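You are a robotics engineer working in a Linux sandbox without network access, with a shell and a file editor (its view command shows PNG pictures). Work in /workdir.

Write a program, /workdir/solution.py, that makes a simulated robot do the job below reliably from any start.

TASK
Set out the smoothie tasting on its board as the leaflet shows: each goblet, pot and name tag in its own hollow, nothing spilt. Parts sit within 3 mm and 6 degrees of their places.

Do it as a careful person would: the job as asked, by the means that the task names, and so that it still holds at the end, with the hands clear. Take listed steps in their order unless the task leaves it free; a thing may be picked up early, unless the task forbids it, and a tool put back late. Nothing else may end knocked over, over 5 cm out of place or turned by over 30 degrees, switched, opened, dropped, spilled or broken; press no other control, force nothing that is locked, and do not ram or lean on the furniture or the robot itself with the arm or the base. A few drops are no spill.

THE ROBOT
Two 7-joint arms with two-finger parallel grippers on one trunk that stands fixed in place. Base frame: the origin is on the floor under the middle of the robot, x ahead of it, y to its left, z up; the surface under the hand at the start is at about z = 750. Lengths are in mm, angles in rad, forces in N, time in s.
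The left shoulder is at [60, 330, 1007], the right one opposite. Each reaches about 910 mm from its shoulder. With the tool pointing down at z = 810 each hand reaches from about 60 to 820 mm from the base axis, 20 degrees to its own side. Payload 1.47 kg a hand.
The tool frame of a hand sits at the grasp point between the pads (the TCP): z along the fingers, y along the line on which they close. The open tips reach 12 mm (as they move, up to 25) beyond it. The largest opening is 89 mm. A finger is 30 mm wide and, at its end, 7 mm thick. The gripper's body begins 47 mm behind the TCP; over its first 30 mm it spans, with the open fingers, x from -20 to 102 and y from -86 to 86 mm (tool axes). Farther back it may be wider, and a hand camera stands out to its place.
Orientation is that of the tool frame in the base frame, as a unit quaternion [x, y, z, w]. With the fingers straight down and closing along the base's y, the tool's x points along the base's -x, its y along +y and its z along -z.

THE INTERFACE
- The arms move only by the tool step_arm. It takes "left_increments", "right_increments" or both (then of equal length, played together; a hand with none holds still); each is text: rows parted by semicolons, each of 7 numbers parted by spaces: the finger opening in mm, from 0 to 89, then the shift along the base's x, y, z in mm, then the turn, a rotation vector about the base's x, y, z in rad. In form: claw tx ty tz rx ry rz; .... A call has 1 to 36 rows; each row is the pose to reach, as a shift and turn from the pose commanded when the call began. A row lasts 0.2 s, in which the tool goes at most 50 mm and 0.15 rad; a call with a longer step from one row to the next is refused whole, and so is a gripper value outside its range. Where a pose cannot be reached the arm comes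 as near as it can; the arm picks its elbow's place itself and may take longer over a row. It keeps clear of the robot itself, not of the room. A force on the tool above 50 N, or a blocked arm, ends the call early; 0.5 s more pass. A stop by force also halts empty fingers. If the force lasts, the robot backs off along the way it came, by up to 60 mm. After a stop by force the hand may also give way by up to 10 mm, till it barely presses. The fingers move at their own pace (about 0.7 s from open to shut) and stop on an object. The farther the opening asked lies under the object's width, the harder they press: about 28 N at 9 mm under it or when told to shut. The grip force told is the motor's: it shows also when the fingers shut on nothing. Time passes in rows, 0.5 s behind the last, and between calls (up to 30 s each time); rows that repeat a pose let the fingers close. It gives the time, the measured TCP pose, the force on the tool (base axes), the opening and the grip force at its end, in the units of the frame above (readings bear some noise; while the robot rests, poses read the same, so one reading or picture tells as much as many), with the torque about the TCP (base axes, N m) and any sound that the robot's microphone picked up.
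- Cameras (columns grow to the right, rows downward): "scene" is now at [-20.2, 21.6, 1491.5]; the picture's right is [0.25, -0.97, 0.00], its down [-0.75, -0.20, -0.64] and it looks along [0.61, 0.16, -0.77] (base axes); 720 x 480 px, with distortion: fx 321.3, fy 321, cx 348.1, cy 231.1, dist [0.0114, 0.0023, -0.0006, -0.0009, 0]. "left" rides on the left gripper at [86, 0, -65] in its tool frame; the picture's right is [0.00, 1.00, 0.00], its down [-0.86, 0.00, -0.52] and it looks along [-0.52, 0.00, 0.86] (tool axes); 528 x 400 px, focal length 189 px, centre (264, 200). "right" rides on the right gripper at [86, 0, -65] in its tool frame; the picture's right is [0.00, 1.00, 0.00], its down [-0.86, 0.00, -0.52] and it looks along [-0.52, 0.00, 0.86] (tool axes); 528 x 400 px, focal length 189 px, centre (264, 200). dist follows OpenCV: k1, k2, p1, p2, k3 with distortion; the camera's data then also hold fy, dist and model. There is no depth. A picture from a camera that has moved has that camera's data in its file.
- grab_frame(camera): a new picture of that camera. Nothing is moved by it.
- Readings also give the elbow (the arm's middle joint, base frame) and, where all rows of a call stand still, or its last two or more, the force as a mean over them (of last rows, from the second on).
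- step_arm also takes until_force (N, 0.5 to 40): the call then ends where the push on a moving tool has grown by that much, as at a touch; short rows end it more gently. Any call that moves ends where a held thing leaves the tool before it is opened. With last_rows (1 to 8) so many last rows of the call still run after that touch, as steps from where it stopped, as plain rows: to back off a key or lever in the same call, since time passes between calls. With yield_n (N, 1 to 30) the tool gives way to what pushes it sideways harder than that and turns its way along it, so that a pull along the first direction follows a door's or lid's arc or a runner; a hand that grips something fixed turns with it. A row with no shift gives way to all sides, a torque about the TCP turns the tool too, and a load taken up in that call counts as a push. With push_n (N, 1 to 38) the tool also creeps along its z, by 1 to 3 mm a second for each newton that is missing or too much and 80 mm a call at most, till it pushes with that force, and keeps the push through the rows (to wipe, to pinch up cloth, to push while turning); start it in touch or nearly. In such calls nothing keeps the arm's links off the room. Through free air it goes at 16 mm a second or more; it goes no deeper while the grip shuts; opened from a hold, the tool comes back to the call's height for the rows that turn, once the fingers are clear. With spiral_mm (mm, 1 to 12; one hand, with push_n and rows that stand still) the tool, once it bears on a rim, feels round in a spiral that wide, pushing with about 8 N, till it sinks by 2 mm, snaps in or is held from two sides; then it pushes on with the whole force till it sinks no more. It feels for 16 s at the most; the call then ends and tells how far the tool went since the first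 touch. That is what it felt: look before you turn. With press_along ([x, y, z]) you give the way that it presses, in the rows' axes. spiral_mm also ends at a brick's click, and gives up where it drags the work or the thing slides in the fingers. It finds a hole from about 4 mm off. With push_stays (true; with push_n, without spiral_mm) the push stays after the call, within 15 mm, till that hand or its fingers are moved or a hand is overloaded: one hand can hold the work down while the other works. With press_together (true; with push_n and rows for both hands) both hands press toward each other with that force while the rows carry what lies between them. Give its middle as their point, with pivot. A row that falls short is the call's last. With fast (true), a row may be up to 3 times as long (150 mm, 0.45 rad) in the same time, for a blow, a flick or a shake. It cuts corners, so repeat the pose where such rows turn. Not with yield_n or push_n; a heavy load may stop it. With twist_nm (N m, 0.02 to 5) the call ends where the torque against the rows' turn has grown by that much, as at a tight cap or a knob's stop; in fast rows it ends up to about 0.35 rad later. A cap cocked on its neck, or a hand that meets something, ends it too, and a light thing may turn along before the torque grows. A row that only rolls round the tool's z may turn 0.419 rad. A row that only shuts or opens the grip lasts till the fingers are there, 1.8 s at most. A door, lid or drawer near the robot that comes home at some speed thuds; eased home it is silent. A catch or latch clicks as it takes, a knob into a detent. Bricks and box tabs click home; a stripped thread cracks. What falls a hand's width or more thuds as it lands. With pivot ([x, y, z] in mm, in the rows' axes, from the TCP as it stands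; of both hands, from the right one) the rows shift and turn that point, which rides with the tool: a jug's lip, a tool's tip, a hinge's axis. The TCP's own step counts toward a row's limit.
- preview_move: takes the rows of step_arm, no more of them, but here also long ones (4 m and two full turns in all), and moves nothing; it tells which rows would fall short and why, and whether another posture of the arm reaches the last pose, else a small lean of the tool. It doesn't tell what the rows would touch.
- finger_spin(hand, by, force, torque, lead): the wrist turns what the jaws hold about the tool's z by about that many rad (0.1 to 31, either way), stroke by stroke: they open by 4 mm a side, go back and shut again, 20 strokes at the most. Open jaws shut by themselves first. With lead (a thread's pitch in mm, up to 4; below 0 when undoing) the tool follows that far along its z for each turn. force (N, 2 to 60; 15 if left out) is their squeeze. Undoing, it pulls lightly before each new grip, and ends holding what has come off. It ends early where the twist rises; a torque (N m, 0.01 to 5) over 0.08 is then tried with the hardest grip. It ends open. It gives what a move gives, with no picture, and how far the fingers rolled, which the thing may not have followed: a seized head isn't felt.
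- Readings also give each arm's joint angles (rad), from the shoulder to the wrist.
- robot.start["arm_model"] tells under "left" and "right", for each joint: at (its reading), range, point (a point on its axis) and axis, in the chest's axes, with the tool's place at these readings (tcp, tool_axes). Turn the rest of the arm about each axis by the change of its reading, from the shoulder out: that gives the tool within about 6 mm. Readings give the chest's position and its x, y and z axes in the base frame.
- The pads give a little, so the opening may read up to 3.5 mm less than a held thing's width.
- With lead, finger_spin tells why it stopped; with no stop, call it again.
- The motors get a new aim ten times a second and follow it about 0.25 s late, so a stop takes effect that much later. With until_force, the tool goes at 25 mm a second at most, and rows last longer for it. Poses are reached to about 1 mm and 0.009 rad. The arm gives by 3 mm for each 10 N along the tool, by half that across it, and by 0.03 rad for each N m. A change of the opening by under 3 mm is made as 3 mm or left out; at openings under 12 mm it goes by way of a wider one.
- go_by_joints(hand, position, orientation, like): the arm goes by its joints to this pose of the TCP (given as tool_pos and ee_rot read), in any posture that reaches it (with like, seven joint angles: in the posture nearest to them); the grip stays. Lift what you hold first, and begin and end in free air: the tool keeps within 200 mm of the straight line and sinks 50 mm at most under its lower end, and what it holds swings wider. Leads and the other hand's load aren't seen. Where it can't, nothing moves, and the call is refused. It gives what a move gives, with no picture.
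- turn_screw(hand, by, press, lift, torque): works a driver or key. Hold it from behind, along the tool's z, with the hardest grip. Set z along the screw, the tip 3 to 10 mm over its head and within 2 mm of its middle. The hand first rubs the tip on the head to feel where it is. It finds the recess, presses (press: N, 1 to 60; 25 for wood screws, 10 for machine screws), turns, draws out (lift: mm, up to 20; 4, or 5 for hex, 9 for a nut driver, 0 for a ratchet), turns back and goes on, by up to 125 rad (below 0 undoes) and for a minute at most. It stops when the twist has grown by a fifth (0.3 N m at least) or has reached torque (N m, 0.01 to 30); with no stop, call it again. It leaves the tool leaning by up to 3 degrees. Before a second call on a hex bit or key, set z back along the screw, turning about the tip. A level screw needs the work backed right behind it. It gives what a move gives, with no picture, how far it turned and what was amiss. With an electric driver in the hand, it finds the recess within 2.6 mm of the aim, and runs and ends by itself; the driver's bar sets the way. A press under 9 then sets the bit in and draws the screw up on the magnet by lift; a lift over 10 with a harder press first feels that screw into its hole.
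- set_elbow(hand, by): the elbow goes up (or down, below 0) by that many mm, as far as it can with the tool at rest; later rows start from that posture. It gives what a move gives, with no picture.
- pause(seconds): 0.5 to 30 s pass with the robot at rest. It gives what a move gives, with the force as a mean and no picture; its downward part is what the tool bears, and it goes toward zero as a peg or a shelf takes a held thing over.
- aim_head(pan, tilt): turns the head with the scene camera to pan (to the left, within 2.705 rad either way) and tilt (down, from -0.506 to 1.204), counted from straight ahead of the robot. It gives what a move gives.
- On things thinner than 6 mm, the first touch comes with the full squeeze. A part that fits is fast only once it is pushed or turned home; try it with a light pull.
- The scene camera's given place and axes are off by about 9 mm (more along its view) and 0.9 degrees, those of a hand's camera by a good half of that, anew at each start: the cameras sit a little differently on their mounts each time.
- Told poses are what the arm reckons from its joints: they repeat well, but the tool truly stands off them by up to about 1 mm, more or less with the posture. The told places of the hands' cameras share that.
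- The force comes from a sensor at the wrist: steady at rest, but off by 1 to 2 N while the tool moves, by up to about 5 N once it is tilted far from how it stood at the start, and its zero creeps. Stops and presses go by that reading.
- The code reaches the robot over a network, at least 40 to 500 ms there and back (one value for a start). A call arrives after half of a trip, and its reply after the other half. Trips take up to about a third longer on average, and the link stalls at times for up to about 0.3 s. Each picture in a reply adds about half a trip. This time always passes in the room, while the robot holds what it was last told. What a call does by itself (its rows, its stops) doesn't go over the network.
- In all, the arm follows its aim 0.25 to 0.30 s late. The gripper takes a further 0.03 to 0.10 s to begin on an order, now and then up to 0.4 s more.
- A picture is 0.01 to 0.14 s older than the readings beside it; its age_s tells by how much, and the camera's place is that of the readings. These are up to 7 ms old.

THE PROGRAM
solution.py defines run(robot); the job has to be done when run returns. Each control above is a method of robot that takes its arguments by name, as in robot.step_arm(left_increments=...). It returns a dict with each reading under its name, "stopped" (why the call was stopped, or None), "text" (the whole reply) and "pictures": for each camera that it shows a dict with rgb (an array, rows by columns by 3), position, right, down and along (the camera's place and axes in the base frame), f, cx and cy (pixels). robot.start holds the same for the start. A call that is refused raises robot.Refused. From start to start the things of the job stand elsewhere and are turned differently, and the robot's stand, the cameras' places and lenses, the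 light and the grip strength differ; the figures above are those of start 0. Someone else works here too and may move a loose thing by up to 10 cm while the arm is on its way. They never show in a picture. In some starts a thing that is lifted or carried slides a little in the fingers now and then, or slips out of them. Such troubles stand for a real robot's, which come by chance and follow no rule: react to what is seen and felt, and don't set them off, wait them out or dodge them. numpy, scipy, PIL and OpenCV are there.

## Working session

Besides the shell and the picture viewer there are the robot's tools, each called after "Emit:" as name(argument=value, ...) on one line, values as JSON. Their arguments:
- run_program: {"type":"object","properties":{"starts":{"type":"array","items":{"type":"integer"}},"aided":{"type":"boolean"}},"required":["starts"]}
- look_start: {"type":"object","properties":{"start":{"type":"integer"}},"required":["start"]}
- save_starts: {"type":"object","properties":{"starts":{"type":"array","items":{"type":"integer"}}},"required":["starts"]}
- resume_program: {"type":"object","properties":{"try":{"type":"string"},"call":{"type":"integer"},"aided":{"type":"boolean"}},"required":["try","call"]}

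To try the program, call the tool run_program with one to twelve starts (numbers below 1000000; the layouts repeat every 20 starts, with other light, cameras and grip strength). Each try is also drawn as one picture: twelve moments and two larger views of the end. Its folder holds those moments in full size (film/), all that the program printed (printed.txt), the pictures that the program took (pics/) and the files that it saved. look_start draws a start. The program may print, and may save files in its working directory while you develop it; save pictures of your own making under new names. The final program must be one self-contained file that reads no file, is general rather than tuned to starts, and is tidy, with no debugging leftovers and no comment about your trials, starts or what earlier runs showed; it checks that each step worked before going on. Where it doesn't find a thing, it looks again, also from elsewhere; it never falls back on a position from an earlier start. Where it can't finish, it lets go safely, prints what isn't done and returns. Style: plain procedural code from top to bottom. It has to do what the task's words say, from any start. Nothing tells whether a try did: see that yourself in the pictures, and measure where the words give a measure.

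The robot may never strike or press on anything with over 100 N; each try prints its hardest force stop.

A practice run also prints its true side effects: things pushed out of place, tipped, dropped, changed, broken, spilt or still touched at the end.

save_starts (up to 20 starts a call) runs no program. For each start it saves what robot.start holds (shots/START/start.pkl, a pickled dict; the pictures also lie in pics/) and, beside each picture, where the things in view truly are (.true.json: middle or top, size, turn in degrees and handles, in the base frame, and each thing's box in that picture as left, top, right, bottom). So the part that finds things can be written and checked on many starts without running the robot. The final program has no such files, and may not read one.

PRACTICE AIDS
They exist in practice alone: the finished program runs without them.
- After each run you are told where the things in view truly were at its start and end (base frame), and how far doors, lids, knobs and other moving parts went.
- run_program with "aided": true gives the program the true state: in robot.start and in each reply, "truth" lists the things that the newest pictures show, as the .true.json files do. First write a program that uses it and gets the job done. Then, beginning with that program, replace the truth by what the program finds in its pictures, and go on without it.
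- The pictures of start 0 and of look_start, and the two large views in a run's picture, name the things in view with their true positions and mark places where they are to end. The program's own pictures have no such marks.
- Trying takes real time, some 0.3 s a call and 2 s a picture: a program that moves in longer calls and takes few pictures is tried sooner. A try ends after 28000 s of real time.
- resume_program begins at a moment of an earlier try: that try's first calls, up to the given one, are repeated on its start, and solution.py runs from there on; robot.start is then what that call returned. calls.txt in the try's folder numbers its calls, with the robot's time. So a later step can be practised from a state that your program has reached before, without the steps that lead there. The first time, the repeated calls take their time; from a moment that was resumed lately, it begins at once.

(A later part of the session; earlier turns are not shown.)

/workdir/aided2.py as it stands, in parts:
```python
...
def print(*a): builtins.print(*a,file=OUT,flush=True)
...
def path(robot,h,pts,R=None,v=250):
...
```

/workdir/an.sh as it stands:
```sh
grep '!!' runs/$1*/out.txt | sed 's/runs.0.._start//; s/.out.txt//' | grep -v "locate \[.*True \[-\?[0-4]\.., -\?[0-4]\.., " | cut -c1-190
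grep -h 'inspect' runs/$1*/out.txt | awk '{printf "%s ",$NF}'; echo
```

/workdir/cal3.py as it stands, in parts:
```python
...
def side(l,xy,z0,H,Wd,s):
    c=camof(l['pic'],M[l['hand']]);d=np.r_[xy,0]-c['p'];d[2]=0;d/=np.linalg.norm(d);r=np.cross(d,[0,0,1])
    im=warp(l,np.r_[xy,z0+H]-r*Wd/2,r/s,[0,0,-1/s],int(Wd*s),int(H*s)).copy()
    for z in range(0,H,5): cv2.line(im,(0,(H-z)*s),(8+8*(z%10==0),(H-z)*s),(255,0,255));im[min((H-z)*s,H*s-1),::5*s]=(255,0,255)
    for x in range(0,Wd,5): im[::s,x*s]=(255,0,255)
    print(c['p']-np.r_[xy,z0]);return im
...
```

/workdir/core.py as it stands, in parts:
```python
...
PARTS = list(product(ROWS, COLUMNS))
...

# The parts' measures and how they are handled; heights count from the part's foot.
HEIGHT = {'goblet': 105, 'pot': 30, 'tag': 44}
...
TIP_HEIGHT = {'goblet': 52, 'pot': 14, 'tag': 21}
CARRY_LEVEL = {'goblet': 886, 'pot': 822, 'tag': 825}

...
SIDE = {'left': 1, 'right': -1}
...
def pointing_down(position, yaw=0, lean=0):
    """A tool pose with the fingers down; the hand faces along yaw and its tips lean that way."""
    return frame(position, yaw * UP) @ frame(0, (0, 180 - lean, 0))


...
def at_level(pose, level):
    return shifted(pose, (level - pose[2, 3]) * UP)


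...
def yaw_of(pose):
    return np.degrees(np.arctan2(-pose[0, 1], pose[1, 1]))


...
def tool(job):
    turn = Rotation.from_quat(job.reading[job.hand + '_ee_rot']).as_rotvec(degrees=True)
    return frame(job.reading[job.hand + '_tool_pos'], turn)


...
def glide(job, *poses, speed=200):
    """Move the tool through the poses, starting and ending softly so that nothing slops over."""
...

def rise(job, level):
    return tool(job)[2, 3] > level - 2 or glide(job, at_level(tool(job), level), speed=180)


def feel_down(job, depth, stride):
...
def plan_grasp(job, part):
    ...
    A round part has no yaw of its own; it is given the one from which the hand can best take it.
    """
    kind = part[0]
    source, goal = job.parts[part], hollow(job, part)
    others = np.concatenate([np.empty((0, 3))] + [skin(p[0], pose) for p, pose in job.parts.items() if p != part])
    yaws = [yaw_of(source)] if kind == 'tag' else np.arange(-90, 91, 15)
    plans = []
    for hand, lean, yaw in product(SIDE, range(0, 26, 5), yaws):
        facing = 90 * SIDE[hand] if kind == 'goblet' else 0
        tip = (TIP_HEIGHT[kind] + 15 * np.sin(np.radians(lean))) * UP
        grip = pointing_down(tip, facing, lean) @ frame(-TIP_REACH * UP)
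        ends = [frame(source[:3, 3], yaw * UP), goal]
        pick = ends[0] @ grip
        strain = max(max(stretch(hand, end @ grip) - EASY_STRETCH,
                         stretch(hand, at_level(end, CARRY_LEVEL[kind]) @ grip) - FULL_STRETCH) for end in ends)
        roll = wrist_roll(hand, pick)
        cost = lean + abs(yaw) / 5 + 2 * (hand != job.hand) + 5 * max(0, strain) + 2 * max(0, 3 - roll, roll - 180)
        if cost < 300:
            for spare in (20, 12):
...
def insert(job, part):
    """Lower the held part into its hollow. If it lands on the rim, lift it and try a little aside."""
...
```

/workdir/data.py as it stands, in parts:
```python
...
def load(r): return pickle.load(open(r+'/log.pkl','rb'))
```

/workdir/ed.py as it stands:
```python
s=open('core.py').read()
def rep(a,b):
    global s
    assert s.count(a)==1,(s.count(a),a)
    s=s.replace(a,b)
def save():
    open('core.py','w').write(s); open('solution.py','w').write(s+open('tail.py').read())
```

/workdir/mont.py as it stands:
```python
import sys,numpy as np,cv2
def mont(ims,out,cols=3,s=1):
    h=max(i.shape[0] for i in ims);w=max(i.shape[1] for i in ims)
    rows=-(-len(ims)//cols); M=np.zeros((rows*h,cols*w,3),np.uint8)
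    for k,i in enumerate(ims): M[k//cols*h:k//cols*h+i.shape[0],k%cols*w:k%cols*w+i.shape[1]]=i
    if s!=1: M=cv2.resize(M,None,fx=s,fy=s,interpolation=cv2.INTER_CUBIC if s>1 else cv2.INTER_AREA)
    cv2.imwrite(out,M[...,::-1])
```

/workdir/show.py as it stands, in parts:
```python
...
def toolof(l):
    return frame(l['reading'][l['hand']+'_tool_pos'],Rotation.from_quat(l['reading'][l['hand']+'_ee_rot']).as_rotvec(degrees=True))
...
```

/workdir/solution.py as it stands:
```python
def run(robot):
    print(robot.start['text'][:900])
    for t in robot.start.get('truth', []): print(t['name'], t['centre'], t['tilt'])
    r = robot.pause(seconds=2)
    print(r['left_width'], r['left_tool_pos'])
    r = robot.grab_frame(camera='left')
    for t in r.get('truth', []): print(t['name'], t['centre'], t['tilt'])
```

```bash
cd /workdir; cat > /tmp/e.py <<'E'
import sys; sys.path.insert(0,'/workdir')
from ed import *
rep('''def rise(job, level):
    return tool(job)[2, 3] > level - 2 or glide(job, at_level(tool(job), level), speed=180)
''','''def rise(job, level):
    """Move the tool straight up to a level, gently if the fingers are shut on something."""
    return tool(job)[2, 3] > level - 2 or glide(job, at_level(tool(job), level), speed=180 if job.opening else 90)
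''')
save()
E
python3 /tmp/e.py; python3 -c "import solution" ; rm -f out.txt
```

```text
(no output)
```

Emit:
run_program(starts=[171,160,149,180,185,187,189,192,194,196,198,199], aided=true)

```text
start 171: the program ran to its end; ended at 409 s after 291 calls; force stops 0; side effects: none; picture: runs/017_start171/film.png
truly, at the start (base frame, mm): tasting board middle [446.0, 169.0, 761.0], turned -90.0 degrees; red-stemmed goblet middle [614.0, 494.0, 806.0], turned -90.0 degrees; date pot middle [524.0, -159.0, 769.0], turned -90.0 degrees; date name tag middle [620.0, -66.0, 776.0], turned -90.0 degrees; blue-stemmed goblet middle [499.0, 404.0, 806.0], turned -90.0 degrees; sesame pot middle [652.0, -159.0, 769.0], turned -90.0 degrees; sesame name tag middle [458.0, -66.0, 776.0], turned -90.0 degrees; green-stemmed goblet middle [614.0, 404.0, 806.0], turned -90.0 degrees; mango pot middle [460.0, -159.0, 769.0], turned -90.0 degrees; mango name tag middle [566.0, -66.0, 776.0], turned -90.0 degrees; yellow-stemmed goblet middle [499.0, 494.0, 806.0], turned -90.0 degrees; berry pot middle [588.0, -159.0, 769.0], turned -90.0 degrees; berry name tag middle [512.0, -66.0, 776.0], turned -90.0 degrees; garnish tray middle [556.0, -111.0, 757.0], turned -90.0 degrees; goblet tray middle [556.0, 449.0, 756.0], turned -90.0 degrees; smoothie tasting leaflet middle [806.0, 169.0, 883.0], turned -90.0 degrees
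truly, at the end (base frame, mm): tasting board middle [446.0, 169.0, 761.0], turned -90.0 degrees; red-stemmed goblet middle [497.0, 273.0, 815.0], turned -91.0 degrees; date pot middle [431.0, 274.0, 778.0], turned -82.0 degrees; date name tag middle [382.0, 274.0, 785.0], turned -90.0 degrees; blue-stemmed goblet middle [497.0, 204.0, 815.0], turned -90.0 degrees; sesame pot middle [430.0, 204.0, 778.0], turned -89.0 degrees; sesame name tag middle [382.0, 203.0, 785.0], turned -91.0 degrees; green-stemmed goblet middle [496.0, 134.0, 815.0], turned -90.0 degrees; mango pot middle [430.0, 135.0, 778.0], turned -83.0 degrees; mango name tag middle [382.0, 134.0, 785.0], turned -90.0 degrees; yellow-stemmed goblet middle [496.0, 64.0, 815.0], turned -90.0 degrees; berry pot middle [430.0, 64.0, 778.0], turned -90.0 degrees; berry name tag middle [382.0, 65.0, 785.0], turned -90.0 degrees; goblet tray middle [556.0, 449.0, 756.0], turned -90.0 degrees
The tasting is set out.

start 160: the program ran to its end; ended at 406 s after 302 calls; force stops 0; side effects: none; picture: runs/017_start160/film.png
truly, at the start (base frame, mm): tasting board middle [496.0, 219.0, 761.0], turned -90.0 degrees; red-stemmed goblet middle [664.0, 544.0, 806.0], turned -90.0 degrees; date pot middle [574.0, -109.0, 769.0], turned -90.0 degrees; date name tag middle [670.0, -16.0, 776.0], turned -90.0 degrees; blue-stemmed goblet middle [549.0, 454.0, 806.0], turned -90.0 degrees; sesame pot middle [702.0, -109.0, 769.0], turned -90.0 degrees; sesame name tag middle [508.0, -16.0, 776.0], turned -90.0 degrees; green-stemmed goblet middle [664.0, 454.0, 806.0], turned -90.0 degrees; mango pot middle [510.0, -109.0, 769.0], turned -90.0 degrees; mango name tag middle [616.0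, -16.0, 776.0], turned -90.0 degrees; yellow-stemmed goblet middle [549.0, 544.0, 806.0], turned -90.0 degrees; berry pot middle [638.0, -109.0, 769.0], turned -90.0 degrees; berry name tag middle [562.0, -16.0, 776.0], turned -90.0 degrees; garnish tray middle [606.0, -61.0, 757.0], turned -90.0 degrees
truly, at the end (base frame, mm): tasting board middle [496.0, 219.0, 761.0], turned -90.0 degrees; red-stemmed goblet middle [546.0, 324.0, 815.0], turned -90.0 degrees; date pot middle [480.0, 324.0, 778.0], turned -90.0 degrees; date name tag middle [431.0, 324.0, 785.0], turned -90.0 degrees; blue-stemmed goblet middle [547.0, 253.0, 815.0], turned -90.0 degrees; sesame pot middle [479.0, 254.0, 778.0], turned -90.0 degrees; sesame name tag middle [432.0, 254.0, 785.0], turned -90.0 degrees; green-stemmed goblet middle [546.0, 184.0, 815.0], turned -90.0 degrees; mango pot middle [481.0, 184.0, 778.0], turned -90.0 degrees; mango name tag middle [432.0, 184.0, 785.0], turned -90.0 degrees; yellow-stemmed goblet middle [547.0, 114.0, 815.0], turned -90.0 degrees; berry pot middle [480.0, 114.0, 778.0], turned -90.0 degrees; berry name tag middle [432.0, 114.0, 785.0], turned -90.0 degrees; goblet tray middle [606.0, 499.0, 756.0], turned -90.0 degrees
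The tasting is set out.

start 149: the program ran to its end; ended at 405 s after 307 calls; force stops 0; side effects: none; picture: runs/017_start149/film.png
truly, at the start (base frame, mm): tasting board middle [446.0, 69.0, 761.0], turned -90.0 degrees; red-stemmed goblet middle [613.0, 394.0, 806.0], turned -90.0 degrees; date pot middle [524.0, -259.0, 769.0], turned -90.0 degrees; date name tag middle [620.0, -166.0, 776.0], turned -90.0 degrees; blue-stemmed goblet middle [498.0, 304.0, 806.0], turned -90.0 degrees; sesame pot middle [652.0, -259.0, 769.0], turned -90.0 degrees; sesame name tag middle [458.0, -166.0, 776.0], turned -90.0 degrees; green-stemmed goblet middle [613.0, 304.0, 806.0], turned -90.0 degrees; mango pot middle [460.0, -259.0, 769.0], turned -90.0 degrees; mango name tag middle [566.0, -166.0, 776.0], turned -90.0 degrees; yellow-stemmed goblet middle [498.0, 394.0, 806.0], turned -90.0 degrees; berry pot middle [588.0, -259.0, 769.0], turned -90.0 degrees; berry name tag middle [512.0, -166.0, 776.0], turned -90.0 degrees; garnish tray middle [556.0, -211.0, 757.0], turned -90.0 degrees; goblet tray middle [556.0, 349.0, 756.0], turned -90.0 degrees; smoothie tasting leaflet middle [806.0, 69.0, 883.0], turned -90.0 degrees
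truly, at the end (base frame, mm): tasting board middle [446.0, 69.0, 761.0], turned -90.0 degrees; red-stemmed goblet middle [496.0, 174.0, 815.0], turned -97.0 degrees; date pot middle [431.0, 174.0, 778.0], turned -90.0 degrees; date name tag middle [382.0, 174.0, 785.0], turned -90.0 degrees; blue-stemmed goblet middle [496.0, 104.0, 815.0], turned -90.0 degrees; sesame pot middle [430.0, 104.0, 778.0], turned -97.0 degrees; sesame name tag middle [382.0, 105.0, 785.0], turned -90.0 degrees; green-stemmed goblet middle [496.0, 34.0, 815.0], turned -95.0 degrees; mango pot middle [430.0, 34.0, 778.0], turned -90.0 degrees; mango name tag middle [382.0, 35.0, 785.0], turned -90.0 degrees; yellow-stemmed goblet middle [496.0, -36.0, 815.0], turned -90.0 degrees; berry pot middle [430.0, -35.0, 778.0], turned -85.0 degrees; berry name tag middle [382.0, -35.0, 785.0], turned -90.0 degrees; goblet tray middle [556.0, 349.0, 756.0], turned -90.0 degrees; garnish tray middle [556.0, -211.0, 757.0], turned -90.0 degrees
The tasting is set out.

start 180: the program ran to its end; ended at 406 s after 298 calls; force stops 0; side effects: none; picture: runs/017_start180/film.png
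truly, at the start (base frame, mm): tasting board middle [496.0, 219.0, 761.0], turned -90.0 degrees; red-stemmed goblet middle [664.0, 544.0, 806.0], turned -90.0 degrees; date pot middle [574.0, -109.0, 769.0], turned -90.0 degrees; date name tag middle [670.0, -16.0, 776.0], turned -90.0 degrees; blue-stemmed goblet middle [549.0, 454.0, 806.0], turned -90.0 degrees; sesame pot middle [702.0, -109.0, 769.0], turned -90.0 degrees; sesame name tag middle [508.0, -16.0, 776.0], turned -90.0 degrees; green-stemmed goblet middle [664.0, 454.0, 806.0], turned -90.0 degrees; mango pot middle [510.0, -109.0, 769.0], turned -90.0 degrees; mango name tag middle [616.0, -16.0, 776.0], turned -90.0 degrees; yellow-stemmed goblet middle [549.0, 544.0, 806.0], turned -90.0 degrees; berry pot middle [638.0, -109.0, 769.0], turned -90.0 degrees; berry name tag middle [562.0, -16.0, 776.0], turned -90.0 degrees; goblet tray middle [606.0, 499.0, 756.0], turned -90.0 degrees; smoothie tasting leaflet middle [856.0, 219.0, 883.0], turned -90.0 degrees; garnish tray middle [606.0, -61.0, 757.0], turned -90.0 degrees
truly, at the end (base frame, mm): tasting board middle [496.0, 219.0, 761.0], turned -90.0 degrees; red-stemmed goblet middle [546.0, 324.0, 815.0], turned -90.0 degrees; date pot middle [481.0, 324.0, 778.0], turned -90.0 degrees; date name tag middle [432.0, 324.0, 785.0], turned -90.0 degrees; blue-stemmed goblet middle [546.0, 254.0, 815.0], turned -90.0 degrees; sesame pot middle [479.0, 254.0, 778.0], turned -90.0 degrees; sesame name tag middle [431.0, 254.0, 785.0], turned -90.0 degrees; green-stemmed goblet middle [546.0, 184.0, 815.0], turned -90.0 degrees; mango pot middle [480.0, 183.0, 778.0], turned -90.0 degrees; mango name tag middle [432.0, 184.0, 785.0],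 turned -90.0 degrees; yellow-stemmed goblet middle [546.0, 114.0, 815.0], turned -90.0 degrees; berry pot middle [481.0, 114.0, 778.0], turned -90.0 degrees; berry name tag middle [432.0, 114.0, 785.0], turned -90.0 degrees; goblet tray middle [606.0, 499.0, 756.0], turned -90.0 degrees
The tasting is set out.

start 185: the program ran to its end; ended at 402 s after 303 calls; force stops 0; side effects: none; picture: runs/017_start185/film.png
truly, at the start (base frame, mm): tasting board middle [546.0, 69.0, 761.0], turned -90.0 degrees; red-stemmed goblet middle [714.0, 394.0, 806.0], turned -90.0 degrees; date pot middle [624.0, -259.0, 769.0], turned -90.0 degrees; date name tag middle [720.0, -166.0, 776.0], turned -90.0 degrees; blue-stemmed goblet middle [599.0, 304.0, 806.0], turned -90.0 degrees; sesame pot middle [752.0, -259.0, 769.0], turned -90.0 degrees; sesame name tag middle [558.0, -166.0, 776.0], turned -90.0 degrees; green-stemmed goblet middle [714.0, 304.0, 806.0], turned -90.0 degrees; mango pot middle [560.0, -259.0, 769.0], turned -90.0 degrees; mango name tag middle [666.0, -166.0, 776.0], turned -90.0 degrees; yellow-stemmed goblet middle [599.0, 394.0, 806.0], turned -90.0 degrees; berry pot middle [688.0, -259.0, 769.0], turned -90.0 degrees; berry name tag middle [612.0, -166.0, 776.0], turned -90.0 degrees; goblet tray middle [656.0, 349.0, 756.0], turned -90.0 degrees; garnish tray middle [656.0, -211.0, 757.0], turned -90.0 degrees
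truly, at the end (base frame, mm): tasting board middle [546.0, 69.0, 761.0], turned -90.0 degrees; red-stemmed goblet middle [596.0, 174.0, 815.0], turned -90.0 degrees; date pot middle [531.0, 174.0, 778.0], turned -90.0 degrees; date name tag middle [482.0, 174.0, 785.0], turned -90.0 degrees; blue-stemmed goblet middle [596.0, 104.0, 815.0], turned -89.0 degrees; sesame pot middle [529.0, 104.0, 778.0], turned -89.0 degrees; sesame name tag middle [482.0, 105.0, 785.0], turned -90.0 degrees; green-stemmed goblet middle [596.0, 34.0, 815.0], turned -90.0 degrees; mango pot middle [531.0, 35.0, 778.0], turned -90.0 degrees; mango name tag middle [481.0, 34.0, 785.0], turned -90.0 degrees; yellow-stemmed goblet middle [596.0, -36.0, 815.0], turned -90.0 degrees; berry pot middle [531.0, -36.0, 778.0], turned -96.0 degrees; berry name tag middle [482.0, -35.0, 785.0], turned -90.0 degrees; goblet tray middle [656.0, 349.0, 756.0], turned -90.0 degrees
The tasting is set out.

start 187: the program ran to its end; ended at 420 s after 301 calls; force stops 0; side effects: none; picture: runs/017_start187/film.png
truly, at the start (base frame, mm): tasting board middle [496.0, 119.0, 761.0], turned -90.0 degrees; red-stemmed goblet middle [664.0, 444.0, 806.0], turned -90.0 degrees; date pot middle [574.0, -209.0, 769.0], turned -90.0 degrees; date name tag middle [670.0, -116.0, 776.0], turned -90.0 degrees; blue-stemmed goblet middle [549.0, 354.0, 806.0], turned -90.0 degrees; sesame pot middle [702.0, -209.0, 769.0], turned -90.0 degrees; sesame name tag middle [508.0, -116.0, 776.0], turned -90.0 degrees; green-stemmed goblet middle [664.0, 354.0, 806.0], turned -90.0 degrees; mango pot middle [510.0, -209.0, 769.0], turned -90.0 degrees; mango name tag middle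 [616.0, -116.0, 776.0], turned -90.0 degrees; yellow-stemmed goblet middle [549.0, 444.0, 806.0], turned -90.0 degrees; berry pot middle [638.0, -209.0, 769.0], turned -90.0 degrees; berry name tag middle [562.0, -116.0, 776.0], turned -90.0 degrees; garnish tray middle [606.0, -161.0, 757.0], turned -90.0 degrees
truly, at the end (base frame, mm): tasting board middle [496.0, 119.0, 761.0], turned -90.0 degrees; red-stemmed goblet middle [546.0, 224.0, 815.0], turned -90.0 degrees; date pot middle [480.0, 224.0, 778.0], turned -90.0 degrees; date name tag middle [432.0, 224.0, 785.0], turned -90.0 degrees; blue-stemmed goblet middle [546.0, 154.0, 815.0], turned -89.0 degrees; sesame pot middle [480.0, 154.0, 778.0], turned -90.0 degrees; sesame name tag middle [432.0, 154.0, 785.0], turned -90.0 degrees; green-stemmed goblet middle [546.0, 83.0, 815.0], turned -90.0 degrees; mango pot middle [481.0, 84.0, 778.0], turned -90.0 degrees; mango name tag middle [433.0, 84.0, 785.0], turned -90.0 degrees; yellow-stemmed goblet middle [545.0, 14.0, 815.0], turned -90.0 degrees; berry pot middle [480.0, 13.0, 778.0], turned -90.0 degrees; berry name tag middle [432.0, 14.0, 785.0], turned -90.0 degrees; goblet tray middle [606.0, 399.0, 756.0], turned -90.0 degrees
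The tasting is set out.

start 189: the program ran to its end; ended at 436 s after 301 calls; force stops 0; side effects: none; picture: runs/017_start189/film.png
truly, at the start (base frame, mm): tasting board middle [446.0, 69.0, 761.0], turned -90.0 degrees; red-stemmed goblet middle [614.0, 394.0, 806.0], turned -90.0 degrees; date pot middle [524.0, -259.0, 769.0], turned -90.0 degrees; date name tag middle [620.0, -166.0, 776.0], turned -90.0 degrees; blue-stemmed goblet middle [499.0, 304.0, 806.0], turned -90.0 degrees; sesame pot middle [652.0, -259.0, 769.0], turned -90.0 degrees; sesame name tag middle [458.0, -166.0, 776.0], turned -90.0 degrees; green-stemmed goblet middle [614.0, 304.0, 806.0], turned -90.0 degrees; mango pot middle [460.0, -259.0, 769.0], turned -90.0 degrees; mango name tag middle [566.0, -166.0, 776.0], turned -90.0 degrees; yellow-stemmed goblet middle [499.0, 394.0, 806.0], turned -90.0 degrees; berry pot middle [588.0, -259.0, 769.0], turned -90.0 degrees; berry name tag middle [512.0, -166.0, 776.0], turned -90.0 degrees; garnish tray middle [556.0, -211.0, 757.0], turned -90.0 degrees
truly, at the end (base frame, mm): tasting board middle [446.0, 69.0, 761.0], turned -90.0 degrees; red-stemmed goblet middle [497.0, 174.0, 815.0], turned -90.0 degrees; date pot middle [430.0, 174.0, 778.0], turned -90.0 degrees; date name tag middle [382.0, 174.0, 785.0], turned -90.0 degrees; blue-stemmed goblet middle [497.0, 104.0, 815.0], turned -90.0 degrees; sesame pot middle [430.0, 103.0, 778.0], turned -96.0 degrees; sesame name tag middle [381.0, 105.0, 785.0], turned -89.0 degrees; green-stemmed goblet middle [496.0, 34.0, 815.0], turned -90.0 degrees; mango pot middle [431.0, 34.0, 778.0], turned -90.0 degrees; mango name tag middle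 [382.0, 35.0, 785.0], turned -90.0 degrees; yellow-stemmed goblet middle [495.0, -36.0, 815.0], turned -90.0 degrees; berry pot middle [430.0, -35.0, 778.0], turned -90.0 degrees; berry name tag middle [382.0, -36.0, 785.0], turned -90.0 degrees; goblet tray middle [556.0, 349.0, 756.0], turned -90.0 degrees; garnish tray middle [556.0, -211.0, 757.0], turned -90.0 degrees
The tasting is set out.

start 192: the program ran to its end; ended at 389 s after 303 calls; force stops 0; side effects: none; picture: runs/017_start192/film.png
truly, at the start (base frame, mm): tasting board middle [389.0, 18.0, 761.0], turned -88.0 degrees; red-stemmed goblet middle [564.0, 344.0, 806.0], turned -90.0 degrees; date pot middle [474.0, -309.0, 769.0], turned -90.0 degrees; date name tag middle [570.0, -216.0, 776.0], turned -90.0 degrees; blue-stemmed goblet middle [449.0, 254.0, 806.0], turned -90.0 degrees; sesame pot middle [602.0, -309.0, 769.0], turned -90.0 degrees; sesame name tag middle [408.0, -216.0, 776.0], turned -90.0 degrees; green-stemmed goblet middle [564.0, 254.0, 806.0], turned -90.0 degrees; mango pot middle [410.0, -309.0, 769.0], turned -90.0 degrees; mango name tag middle [516.0, -216.0, 776.0], turned -90.0 degrees; yellow-stemmed goblet middle [449.0, 344.0, 806.0], turned -90.0 degrees; berry pot middle [538.0, -309.0, 769.0], turned -90.0 degrees; berry name tag middle [462.0, -216.0, 776.0], turned -90.0 degrees; smoothie tasting leaflet middle [756.0, 19.0, 883.0], turned -90.0 degrees; garnish tray middle [506.0, -261.0, 757.0], turned -90.0 degrees; goblet tray middle [506.0, 299.0, 756.0], turned -90.0 degrees
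truly, at the end (base frame, mm): tasting board middle [389.0, 18.0, 761.0], turned -88.0 degrees; red-stemmed goblet middle [435.0, 126.0, 815.0], turned -87.0 degrees; date pot middle [369.0, 122.0, 778.0], turned -87.0 degrees; date name tag middle [320.0, 120.0, 785.0], turned -87.0 degrees; blue-stemmed goblet middle [437.0, 55.0, 815.0], turned -88.0 degrees; sesame pot middle [370.0, 51.0, 778.0], turned -87.0 degrees; sesame name tag middle [322.0, 50.0, 785.0], turned -88.0 degrees; green-stemmed goblet middle [440.0, -16.0, 815.0], turned -88.0 degrees; mango pot middle [374.0, -18.0, 778.0], turned -88.0 degrees; mango name tag middle [326.0, -20.0, 785.0], turned -87.0 degrees; yellow-stemmed goblet middle [443.0, -85.0, 815.0], turned -87.0 degrees; berry pot middle [378.0, -88.0, 778.0], turned -88.0 degrees; berry name tag middle [330.0, -90.0, 785.0], turned -88.0 degrees; goblet tray middle [506.0, 299.0, 756.0], turned -90.0 degrees; garnish tray middle [506.0, -261.0, 757.0], turned -90.0 degrees
The tasting is set out.

start 194: the program ran to its end; ended at 387 s after 297 calls; force stops 0; side effects: none; picture: runs/017_start194/film.png
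truly, at the start (base frame, mm): tasting board middle [539.0, 114.0, 761.0], turned -89.0 degrees; red-stemmed goblet middle [714.0, 444.0, 806.0], turned -90.0 degrees; date pot middle [624.0, -209.0, 769.0], turned -90.0 degrees; date name tag middle [720.0, -116.0, 776.0], turned -90.0 degrees; blue-stemmed goblet middle [599.0, 354.0, 806.0], turned -90.0 degrees; sesame pot middle [752.0, -209.0, 769.0], turned -90.0 degrees; sesame name tag middle [558.0, -116.0, 776.0], turned -90.0 degrees; green-stemmed goblet middle [714.0, 354.0, 806.0], turned -90.0 degrees; mango pot middle [560.0, -209.0, 769.0], turned -90.0 degrees; mango name tag middle [666.0, -116.0, 776.0], turned -90.0 degrees; yellow-stemmed goblet middle [599.0, 444.0, 806.0], turned -90.0 degrees; berry pot middle [688.0, -209.0, 769.0], turned -90.0 degrees; berry name tag middle [612.0, -116.0, 776.0], turned -90.0 degrees; garnish tray middle [656.0, -161.0, 757.0], turned -90.0 degrees
truly, at the end (base frame, mm): tasting board middle [539.0, 114.0, 761.0], turned -89.0 degrees; red-stemmed goblet middle [587.0, 220.0, 815.0], turned -88.0 degrees; date pot middle [521.0, 219.0, 778.0], turned -87.0 degrees; date name tag middle [472.0, 218.0, 785.0], turned -88.0 degrees; blue-stemmed goblet middle [589.0, 150.0, 815.0], turned -89.0 degrees; sesame pot middle [523.0, 148.0, 778.0], turned -88.0 degrees; sesame name tag middle [475.0, 148.0, 785.0], turned -89.0 degrees; green-stemmed goblet middle [591.0, 80.0, 815.0], turned -88.0 degrees; mango pot middle [524.0, 79.0, 778.0], turned -89.0 degrees; mango name tag middle [476.0, 77.0, 785.0], turned -88.0 degrees; yellow-stemmed goblet middle [592.0, 11.0, 815.0], turned -89.0 degrees; berry pot middle [526.0, 9.0, 778.0], turned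 -88.0 degrees; berry name tag middle [478.0, 8.0, 785.0], turned -89.0 degrees; goblet tray middle [656.0, 399.0, 756.0], turned -90.0 degrees
The tasting is set out.

start 196: the program ran to its end; ended at 374 s after 298 calls; force stops 0; side effects: none; picture: runs/017_start196/film.png
truly, at the start (base frame, mm): tasting board middle [546.0, 219.0, 761.0], turned -90.0 degrees; red-stemmed goblet middle [714.0, 544.0, 806.0], turned -90.0 degrees; date pot middle [624.0, -109.0, 769.0], turned -90.0 degrees; date name tag middle [720.0, -16.0, 776.0], turned -90.0 degrees; blue-stemmed goblet middle [599.0, 454.0, 806.0], turned -90.0 degrees; sesame pot middle [752.0, -109.0, 769.0], turned -90.0 degrees; sesame name tag middle [558.0, -16.0, 776.0], turned -90.0 degrees; green-stemmed goblet middle [714.0, 454.0, 806.0], turned -90.0 degrees; mango pot middle [560.0, -109.0, 769.0], turned -90.0 degrees; mango name tag middle [666.0, -16.0, 776.0], turned -90.0 degrees; yellow-stemmed goblet middle [599.0, 544.0, 806.0], turned -90.0 degrees; berry pot middle [688.0, -109.0, 769.0], turned -90.0 degrees; berry name tag middle [612.0, -16.0, 776.0], turned -90.0 degrees; garnish tray middle [656.0, -61.0, 757.0], turned -90.0 degrees
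truly, at the end (base frame, mm): tasting board middle [546.0, 219.0, 761.0], turned -90.0 degrees; red-stemmed goblet middle [597.0, 324.0, 815.0], turned -90.0 degrees; date pot middle [529.0, 324.0, 778.0], turned -90.0 degrees; date name tag middle [481.0, 323.0, 785.0], turned -90.0 degrees; blue-stemmed goblet middle [597.0, 254.0, 815.0], turned -90.0 degrees; sesame pot middle [530.0, 255.0, 778.0], turned -90.0 degrees; sesame name tag middle [481.0, 253.0, 785.0], turned -90.0 degrees; green-stemmed goblet middle [596.0, 184.0, 815.0], turned -90.0 degrees; mango pot middle [530.0, 184.0, 778.0], turned -91.0 degrees; mango name tag middle [482.0, 184.0, 785.0], turned -90.0 degrees; yellow-stemmed goblet middle [596.0, 114.0, 815.0], turned -90.0 degrees; berry pot middle [531.0, 114.0, 778.0], turned -90.0 degrees; berry name tag middle [482.0, 114.0, 785.0], turned -90.0 degrees; goblet tray middle [656.0, 499.0, 756.0], turned -90.0 degrees
The tasting is set out.

start 198: the program ran to its end; ended at 390 s after 291 calls; force stops 0; side effects: none; picture: runs/017_start198/film.png
truly, at the start (base frame, mm): tasting board middle [430.0, 120.0, 761.0], turned -92.0 degrees; red-stemmed goblet middle [614.0, 444.0, 806.0], turned -90.0 degrees; date pot middle [524.0, -209.0, 769.0], turned -90.0 degrees; date name tag middle [620.0, -116.0, 776.0], turned -90.0 degrees; blue-stemmed goblet middle [499.0, 354.0, 806.0], turned -90.0 degrees; sesame pot middle [652.0, -209.0, 769.0], turned -90.0 degrees; sesame name tag middle [458.0, -116.0, 776.0], turned -90.0 degrees; green-stemmed goblet middle [614.0, 354.0, 806.0], turned -90.0 degrees; mango pot middle [460.0, -209.0, 769.0], turned -90.0 degrees; mango name tag middle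 [566.0, -116.0, 776.0], turned -90.0 degrees; yellow-stemmed goblet middle [499.0, 444.0, 806.0], turned -90.0 degrees; berry pot middle [588.0, -209.0, 769.0], turned -90.0 degrees; berry name tag middle [512.0, -116.0, 776.0], turned -90.0 degrees; garnish tray middle [556.0, -161.0, 757.0], turned -90.0 degrees; goblet tray middle [556.0, 399.0, 756.0], turned -90.0 degrees; smoothie tasting leaflet middle [806.0, 119.0, 883.0], turned -90.0 degrees
truly, at the end (base frame, mm): tasting board middle [430.0, 120.0, 761.0], turned -92.0 degrees; red-stemmed goblet middle [482.0, 224.0, 815.0], turned -92.0 degrees; date pot middle [417.0, 226.0, 778.0], turned -91.0 degrees; date name tag middle [368.0, 227.0, 785.0], turned -91.0 degrees; blue-stemmed goblet middle [481.0, 154.0, 815.0], turned -92.0 degrees; sesame pot middle [414.0, 155.0, 778.0], turned -92.0 degrees; sesame name tag middle [366.0, 157.0, 785.0], turned -92.0 degrees; green-stemmed goblet middle [479.0, 84.0, 815.0], turned -87.0 degrees; mango pot middle [414.0, 87.0, 778.0], turned -91.0 degrees; mango name tag middle [365.0, 87.0, 785.0], turned -92.0 degrees; yellow-stemmed goblet middle [477.0, 14.0, 815.0], turned -96.0 degrees; berry pot middle [412.0, 16.0, 778.0], turned -91.0 degrees; berry name tag middle [363.0, 18.0, 785.0], turned -92.0 degrees; goblet tray middle [556.0, 399.0, 756.0], turned -90.0 degrees
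The tasting is set out.

start 199: the program ran to its end; ended at 435 s after 301 calls; force stops 0; side effects: none; picture: runs/017_start199/film.png
truly, at the start (base frame, mm): tasting board middle [446.0, 69.0, 761.0], turned -90.0 degrees; red-stemmed goblet middle [614.0, 394.0, 806.0], turned -90.0 degrees; date pot middle [524.0, -259.0, 769.0], turned -90.0 degrees; date name tag middle [620.0, -166.0, 776.0], turned -90.0 degrees; blue-stemmed goblet middle [499.0, 304.0, 806.0], turned -90.0 degrees; sesame pot middle [652.0, -259.0, 769.0], turned -90.0 degrees; sesame name tag middle [458.0, -166.0, 776.0], turned -90.0 degrees; green-stemmed goblet middle [614.0, 304.0, 806.0], turned -90.0 degrees; mango pot middle [460.0, -259.0, 769.0], turned -90.0 degrees; mango name tag middle [566.0, -166.0, 776.0], turned -90.0 degrees; yellow-stemmed goblet middle [499.0, 394.0, 806.0], turned -90.0 degrees; berry pot middle [588.0, -259.0, 769.0], turned -90.0 degrees; berry name tag middle [512.0, -166.0, 776.0], turned -90.0 degrees; garnish tray middle [556.0, -211.0, 757.0], turned -90.0 degrees; goblet tray middle [556.0, 349.0, 756.0], turned -90.0 degrees; smoothie tasting leaflet middle [806.0, 69.0, 883.0], turned -90.0 degrees
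truly, at the end (base frame, mm): tasting board middle [446.0, 69.0, 761.0], turned -90.0 degrees; red-stemmed goblet middle [496.0, 174.0, 815.0], turned -90.0 degrees; date pot middle [430.0, 174.0, 778.0], turned -96.0 degrees; date name tag middle [383.0, 174.0, 785.0], turned -90.0 degrees; blue-stemmed goblet middle [496.0, 103.0, 815.0], turned -94.0 degrees; sesame pot middle [430.0, 103.0, 778.0], turned -90.0 degrees; sesame name tag middle [382.0, 104.0, 785.0], turned -91.0 degrees; green-stemmed goblet middle [496.0, 34.0, 815.0], turned -90.0 degrees; mango pot middle [431.0, 34.0, 778.0], turned -90.0 degrees; mango name tag middle [382.0, 34.0, 785.0], turned -90.0 degrees; yellow-stemmed goblet middle [496.0, -36.0, 815.0], turned -90.0 degrees; berry pot middle [431.0, -36.0, 778.0], turned -90.0 degrees; berry name tag middle [383.0, -37.0, 785.0], turned -90.0 degrees; goblet tray middle [556.0, 349.0, 756.0], turned -90.0 degrees; garnish tray middle [556.0, -211.0, 757.0], turned -90.0 degrees
The tasting is set out.
```

```bash
cd /workdir; sh an.sh 017; grep -h '==' runs/017_start149/out.txt runs/017_start198/out.txt
```

```text
149:136 t196 !! MOVED sesame pot [652.0, -259.0, 769.0] -> [653.0, -228.0, 769.0] -91.0 0 ['set_out', 'pick']
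149:137 t196 !! failed pick 62.1
180:118 t164 !! locate ['stayed'] ('goblet', 'yellow') False None [0.62]
187:111 t171 !! MOVED date pot [574.0, -209.0, 769.0] -> [590.0, -183.0, 769.0] -90.0 0 ['set_out', 'pick']
187:112 t171 !! failed pick 60.8
194:117 t164 !! MOVED date pot [624.0, -209.0, 769.0] -> [640.0, -183.0, 769.0] -88.0 0 ['set_out', 'pick']
194:118 t164 !! failed pick 62.2
2.8 3.8 1.6 2.7 1.8 2.3 2.6 1.3 1.0 2.7 2.5 1.1 
45 t72 == ok ('goblet', 'red') [0.0, 0.0, 0.0] (0, -97.0)
66 t100 == ok ('goblet', 'blue') [0.0, 0.0, 0.0] (0, -90.0)
87 t127 == ok ('goblet', 'green') [0.0, 0.0, 0.0] (0, -95.0)
108 t158 == ok ('goblet', 'yellow') [0.0, 0.0, 0.0] (0, -90.0)
131 t188 == ok ('pot', 'red') [1.0, 0.0, 0.0] (0, -90.0)
158 t223 == ok ('pot', 'blue') [0.0, 0.0, 0.0] (0, -97.0)
179 t250 == ok ('pot', 'green') [0.0, 0.0, 0.0] (0, -90.0)
204 t281 == ok ('pot', 'yellow') [0.0, 1.0, 0.0] (0, -85.0)
229 t311 == ok ('tag', 'red') [0.0, 0.0, 0.0] (0, -90.0)
252 t339 == ok ('tag', 'blue') [0.0, 1.0, 0.0] (0, -90.0)
279 t370 == ok ('tag', 'green') [0.0, 1.0, 0.0] (0, -90.0)
302 t398 == ok ('tag', 'yellow') [0.0, 1.0, 0.0] (0, -90.0)
45 t67 == ok ('goblet', 'red') [-1.6, 0.8, 0.0] (0, -92.0)
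66 t96 == ok ('goblet', 'blue') [-0.2, 0.8, 0.0] (0, -92.0)
89 t126 == ok ('goblet', 'green') [0.3, 0.7, 0.0] (0, -87.0)
110 t156 == ok ('goblet', 'yellow') [0.7, 0.7, 0.0] (0, -96.0)
133 t186 == ok ('pot', 'red') [-0.7, 0.5, 0.0] (0, -91.0)
154 t216 == ok ('pot', 'blue') [-1.2, -0.5, 0.0] (0, -92.0)
177 t244 == ok ('pot', 'green') [1.2, 1.4, 0.0] (0, -91.0)
202 t274 == ok ('pot', 'yellow') [1.7, 0.4, 0.0] (0, -91.0)
223 t301 == ok ('tag', 'red') [-1.7, -0.2, 0.0] (0, -91.0)
244 t328 == ok ('tag', 'blue') [-1.3, -0.2, 0.0] (0, -92.0)
265 t356 == ok ('tag', 'green') [0.2, -0.3, 0.0] (0, -92.0)
286 t382 == ok ('tag', 'yellow') [0.6, 0.7, 0.0] (0, -92.0)
```

```bash
cd /workdir; cat > yw.py <<'E'
import pickle,glob,sys,numpy as np
from core import *
from show import toolof
n=0
for f in sorted(sum([glob.glob(f'runs/{a}/log.pkl') for a in sys.argv[1:]],[])):
    L=pickle.load(open(f,'rb'))
    for part in PARTS[:8]:
        X=[l for l in L if l['part']==part and part in l['truth'] and l['stack'][:1]==['set_out']]
        if not X: continue
        end=L[-1]['truth'][part]['yaw']-L[-1]['truth']['tasting board']['yaw']
        if abs(end)>3.5: print(f.split('/')[1],part,X[0]['hand'],' '.join('%s:%d/%d'%(l['stack'][-1][:2],l['truth'][part]['yaw'],round(yaw_of(toolof(l)))) for l in X[-7:]), 'w',[l['reading'][l['hand']+'_width'] for l in X if l['stack'][-1]=='line_up'][-1:])
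E
python3 yw.py '015*' '017*'
```

```text
015_start160 ('goblet', 'red') left st:-90/90 st:-90/90 st:-90/90 li:-93/90 li:-98/90 in:-98/90 st:-98/90 w [49.9]
015_start160 ('goblet', 'blue') left st:-90/90 st:-90/90 st:-90/90 li:-85/90 li:-83/90 in:-83/90 st:-83/90 w [50.4]
015_start161 ('pot', 'red') right st:-90/0 st:-90/0 st:-90/0 li:-93/3 li:-93/3 in:-93/3 st:-93/3 w [41.0]
015_start161 ('pot', 'blue') right st:-90/0 st:-90/0 li:-83/2 li:-83/2 li:-83/2 in:-83/2 st:-82/2 w [41.0]
015_start166 ('pot', 'green') right st:-90/0 st:-90/0 li:-84/0 li:-84/0 li:-85/0 in:-85/0 st:-84/0 w [41.2]
015_start166 ('pot', 'yellow') right st:-90/0 li:-82/0 li:-82/0 li:-82/0 li:-82/0 in:-82/0 st:-82/0 w [41.2]
015_start171 ('pot', 'green') right st:-90/0 st:-90/0 li:-85/0 li:-85/0 li:-85/0 in:-85/0 st:-84/0 w [41.2]
015_start175 ('pot', 'green') right st:-90/0 st:-90/0 st:-90/0 li:-96/0 li:-96/1 in:-96/1 st:-96/1 w [41.3]
017_start149 ('goblet', 'red') left st:-90/90 st:-90/90 li:-95/90 li:-97/90 li:-97/90 in:-97/90 st:-97/90 w [50.5]
017_start149 ('goblet', 'green') left st:-90/90 st:-90/90 st:-90/90 li:-95/90 li:-95/91 in:-95/91 st:-95/91 w [50.5]
017_start149 ('pot', 'blue') right st:-91/0 st:-91/0 st:-91/0 li:-97/0 li:-97/0 in:-97/0 st:-97/0 w [41.2]
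017_start149 ('pot', 'yellow') right st:-90/0 li:-84/0 li:-85/-1 li:-84/0 li:-84/0 in:-84/0 st:-85/0 w [41.2]
017_start171 ('pot', 'red') left st:-90/0 st:-90/0 li:-82/0 li:-82/0 li:-82/0 in:-82/-1 st:-82/-1 w [41.2]
017_start171 ('pot', 'green') right st:-90/0 st:-90/0 li:-83/0 li:-83/0 li:-83/-1 in:-83/-1 st:-83/-1 w [41.2]
017_start185 ('pot', 'yellow') right st:-90/0 st:-90/0 st:-90/0 li:-96/0 li:-96/0 in:-96/0 st:-96/0 w [41.3]
017_start189 ('pot', 'blue') right st:-90/0 st:-90/0 li:-96/0 li:-96/0 li:-96/0 in:-96/0 st:-96/0 w [41.3]
017_start198 ('goblet', 'green') left st:-90/90 st:-90/90 li:-87/89 li:-87/88 li:-87/88 in:-87/88 st:-87/88 w [50.8]
017_start198 ('goblet', 'yellow') left st:-90/90 st:-90/90 st:-90/90 li:-92/89 li:-95/89 in:-95/89 st:-96/89 w [50.8]
017_start199 ('goblet', 'blue') left st:-90/90 st:-90/90 li:-90/90 li:-94/90 li:-94/90 in:-94/90 st:-94/90 w [50.4]
017_start199 ('pot', 'red') right st:-90/0 li:-95/0 li:-95/0 li:-95/0 li:-95/0 in:-95/0 st:-96/0 w [41.3]
```

```bash
cd /workdir; cp core.py core_v3.py; cat > /tmp/e.py <<'E'
import sys; sys.path.insert(0,'/workdir')
from ed import *
rep('''CARRY_LEVEL = {''','''FACING = {'goblet': 82.5, 'pot': 7.5, 'tag': 0}
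CARRY_LEVEL = {''')
rep('''        facing = 90 * SIDE[hand] if kind == 'goblet' else 0
''','')
rep("pointing_down(tip, facing, lean)","pointing_down(tip, FACING[kind] * SIDE[hand], lean)")
rep("heights count from the part's foot.","heights count from the part's foot, and\n# the hand faces so far to its own side.")
save()
E
python3 /tmp/e.py; diff core_v3.py core.py
```

```text
26c26,27
< # The parts' measures and how they are handled; heights count from the part's foot.
---
> # The parts' measures and how they are handled; heights count from the part's foot, and
> # the hand faces so far to its own side.
30a32
> FACING = {'goblet': 82.5, 'pot': 7.5, 'tag': 0}
615d616
<         facing = 90 * SIDE[hand] if kind == 'goblet' else 0
617c618
<         grip = pointing_down(tip, facing, lean) @ frame(-TIP_REACH * UP)
---
>         grip = pointing_down(tip, FACING[kind] * SIDE[hand], lean) @ frame(-TIP_REACH * UP)
```

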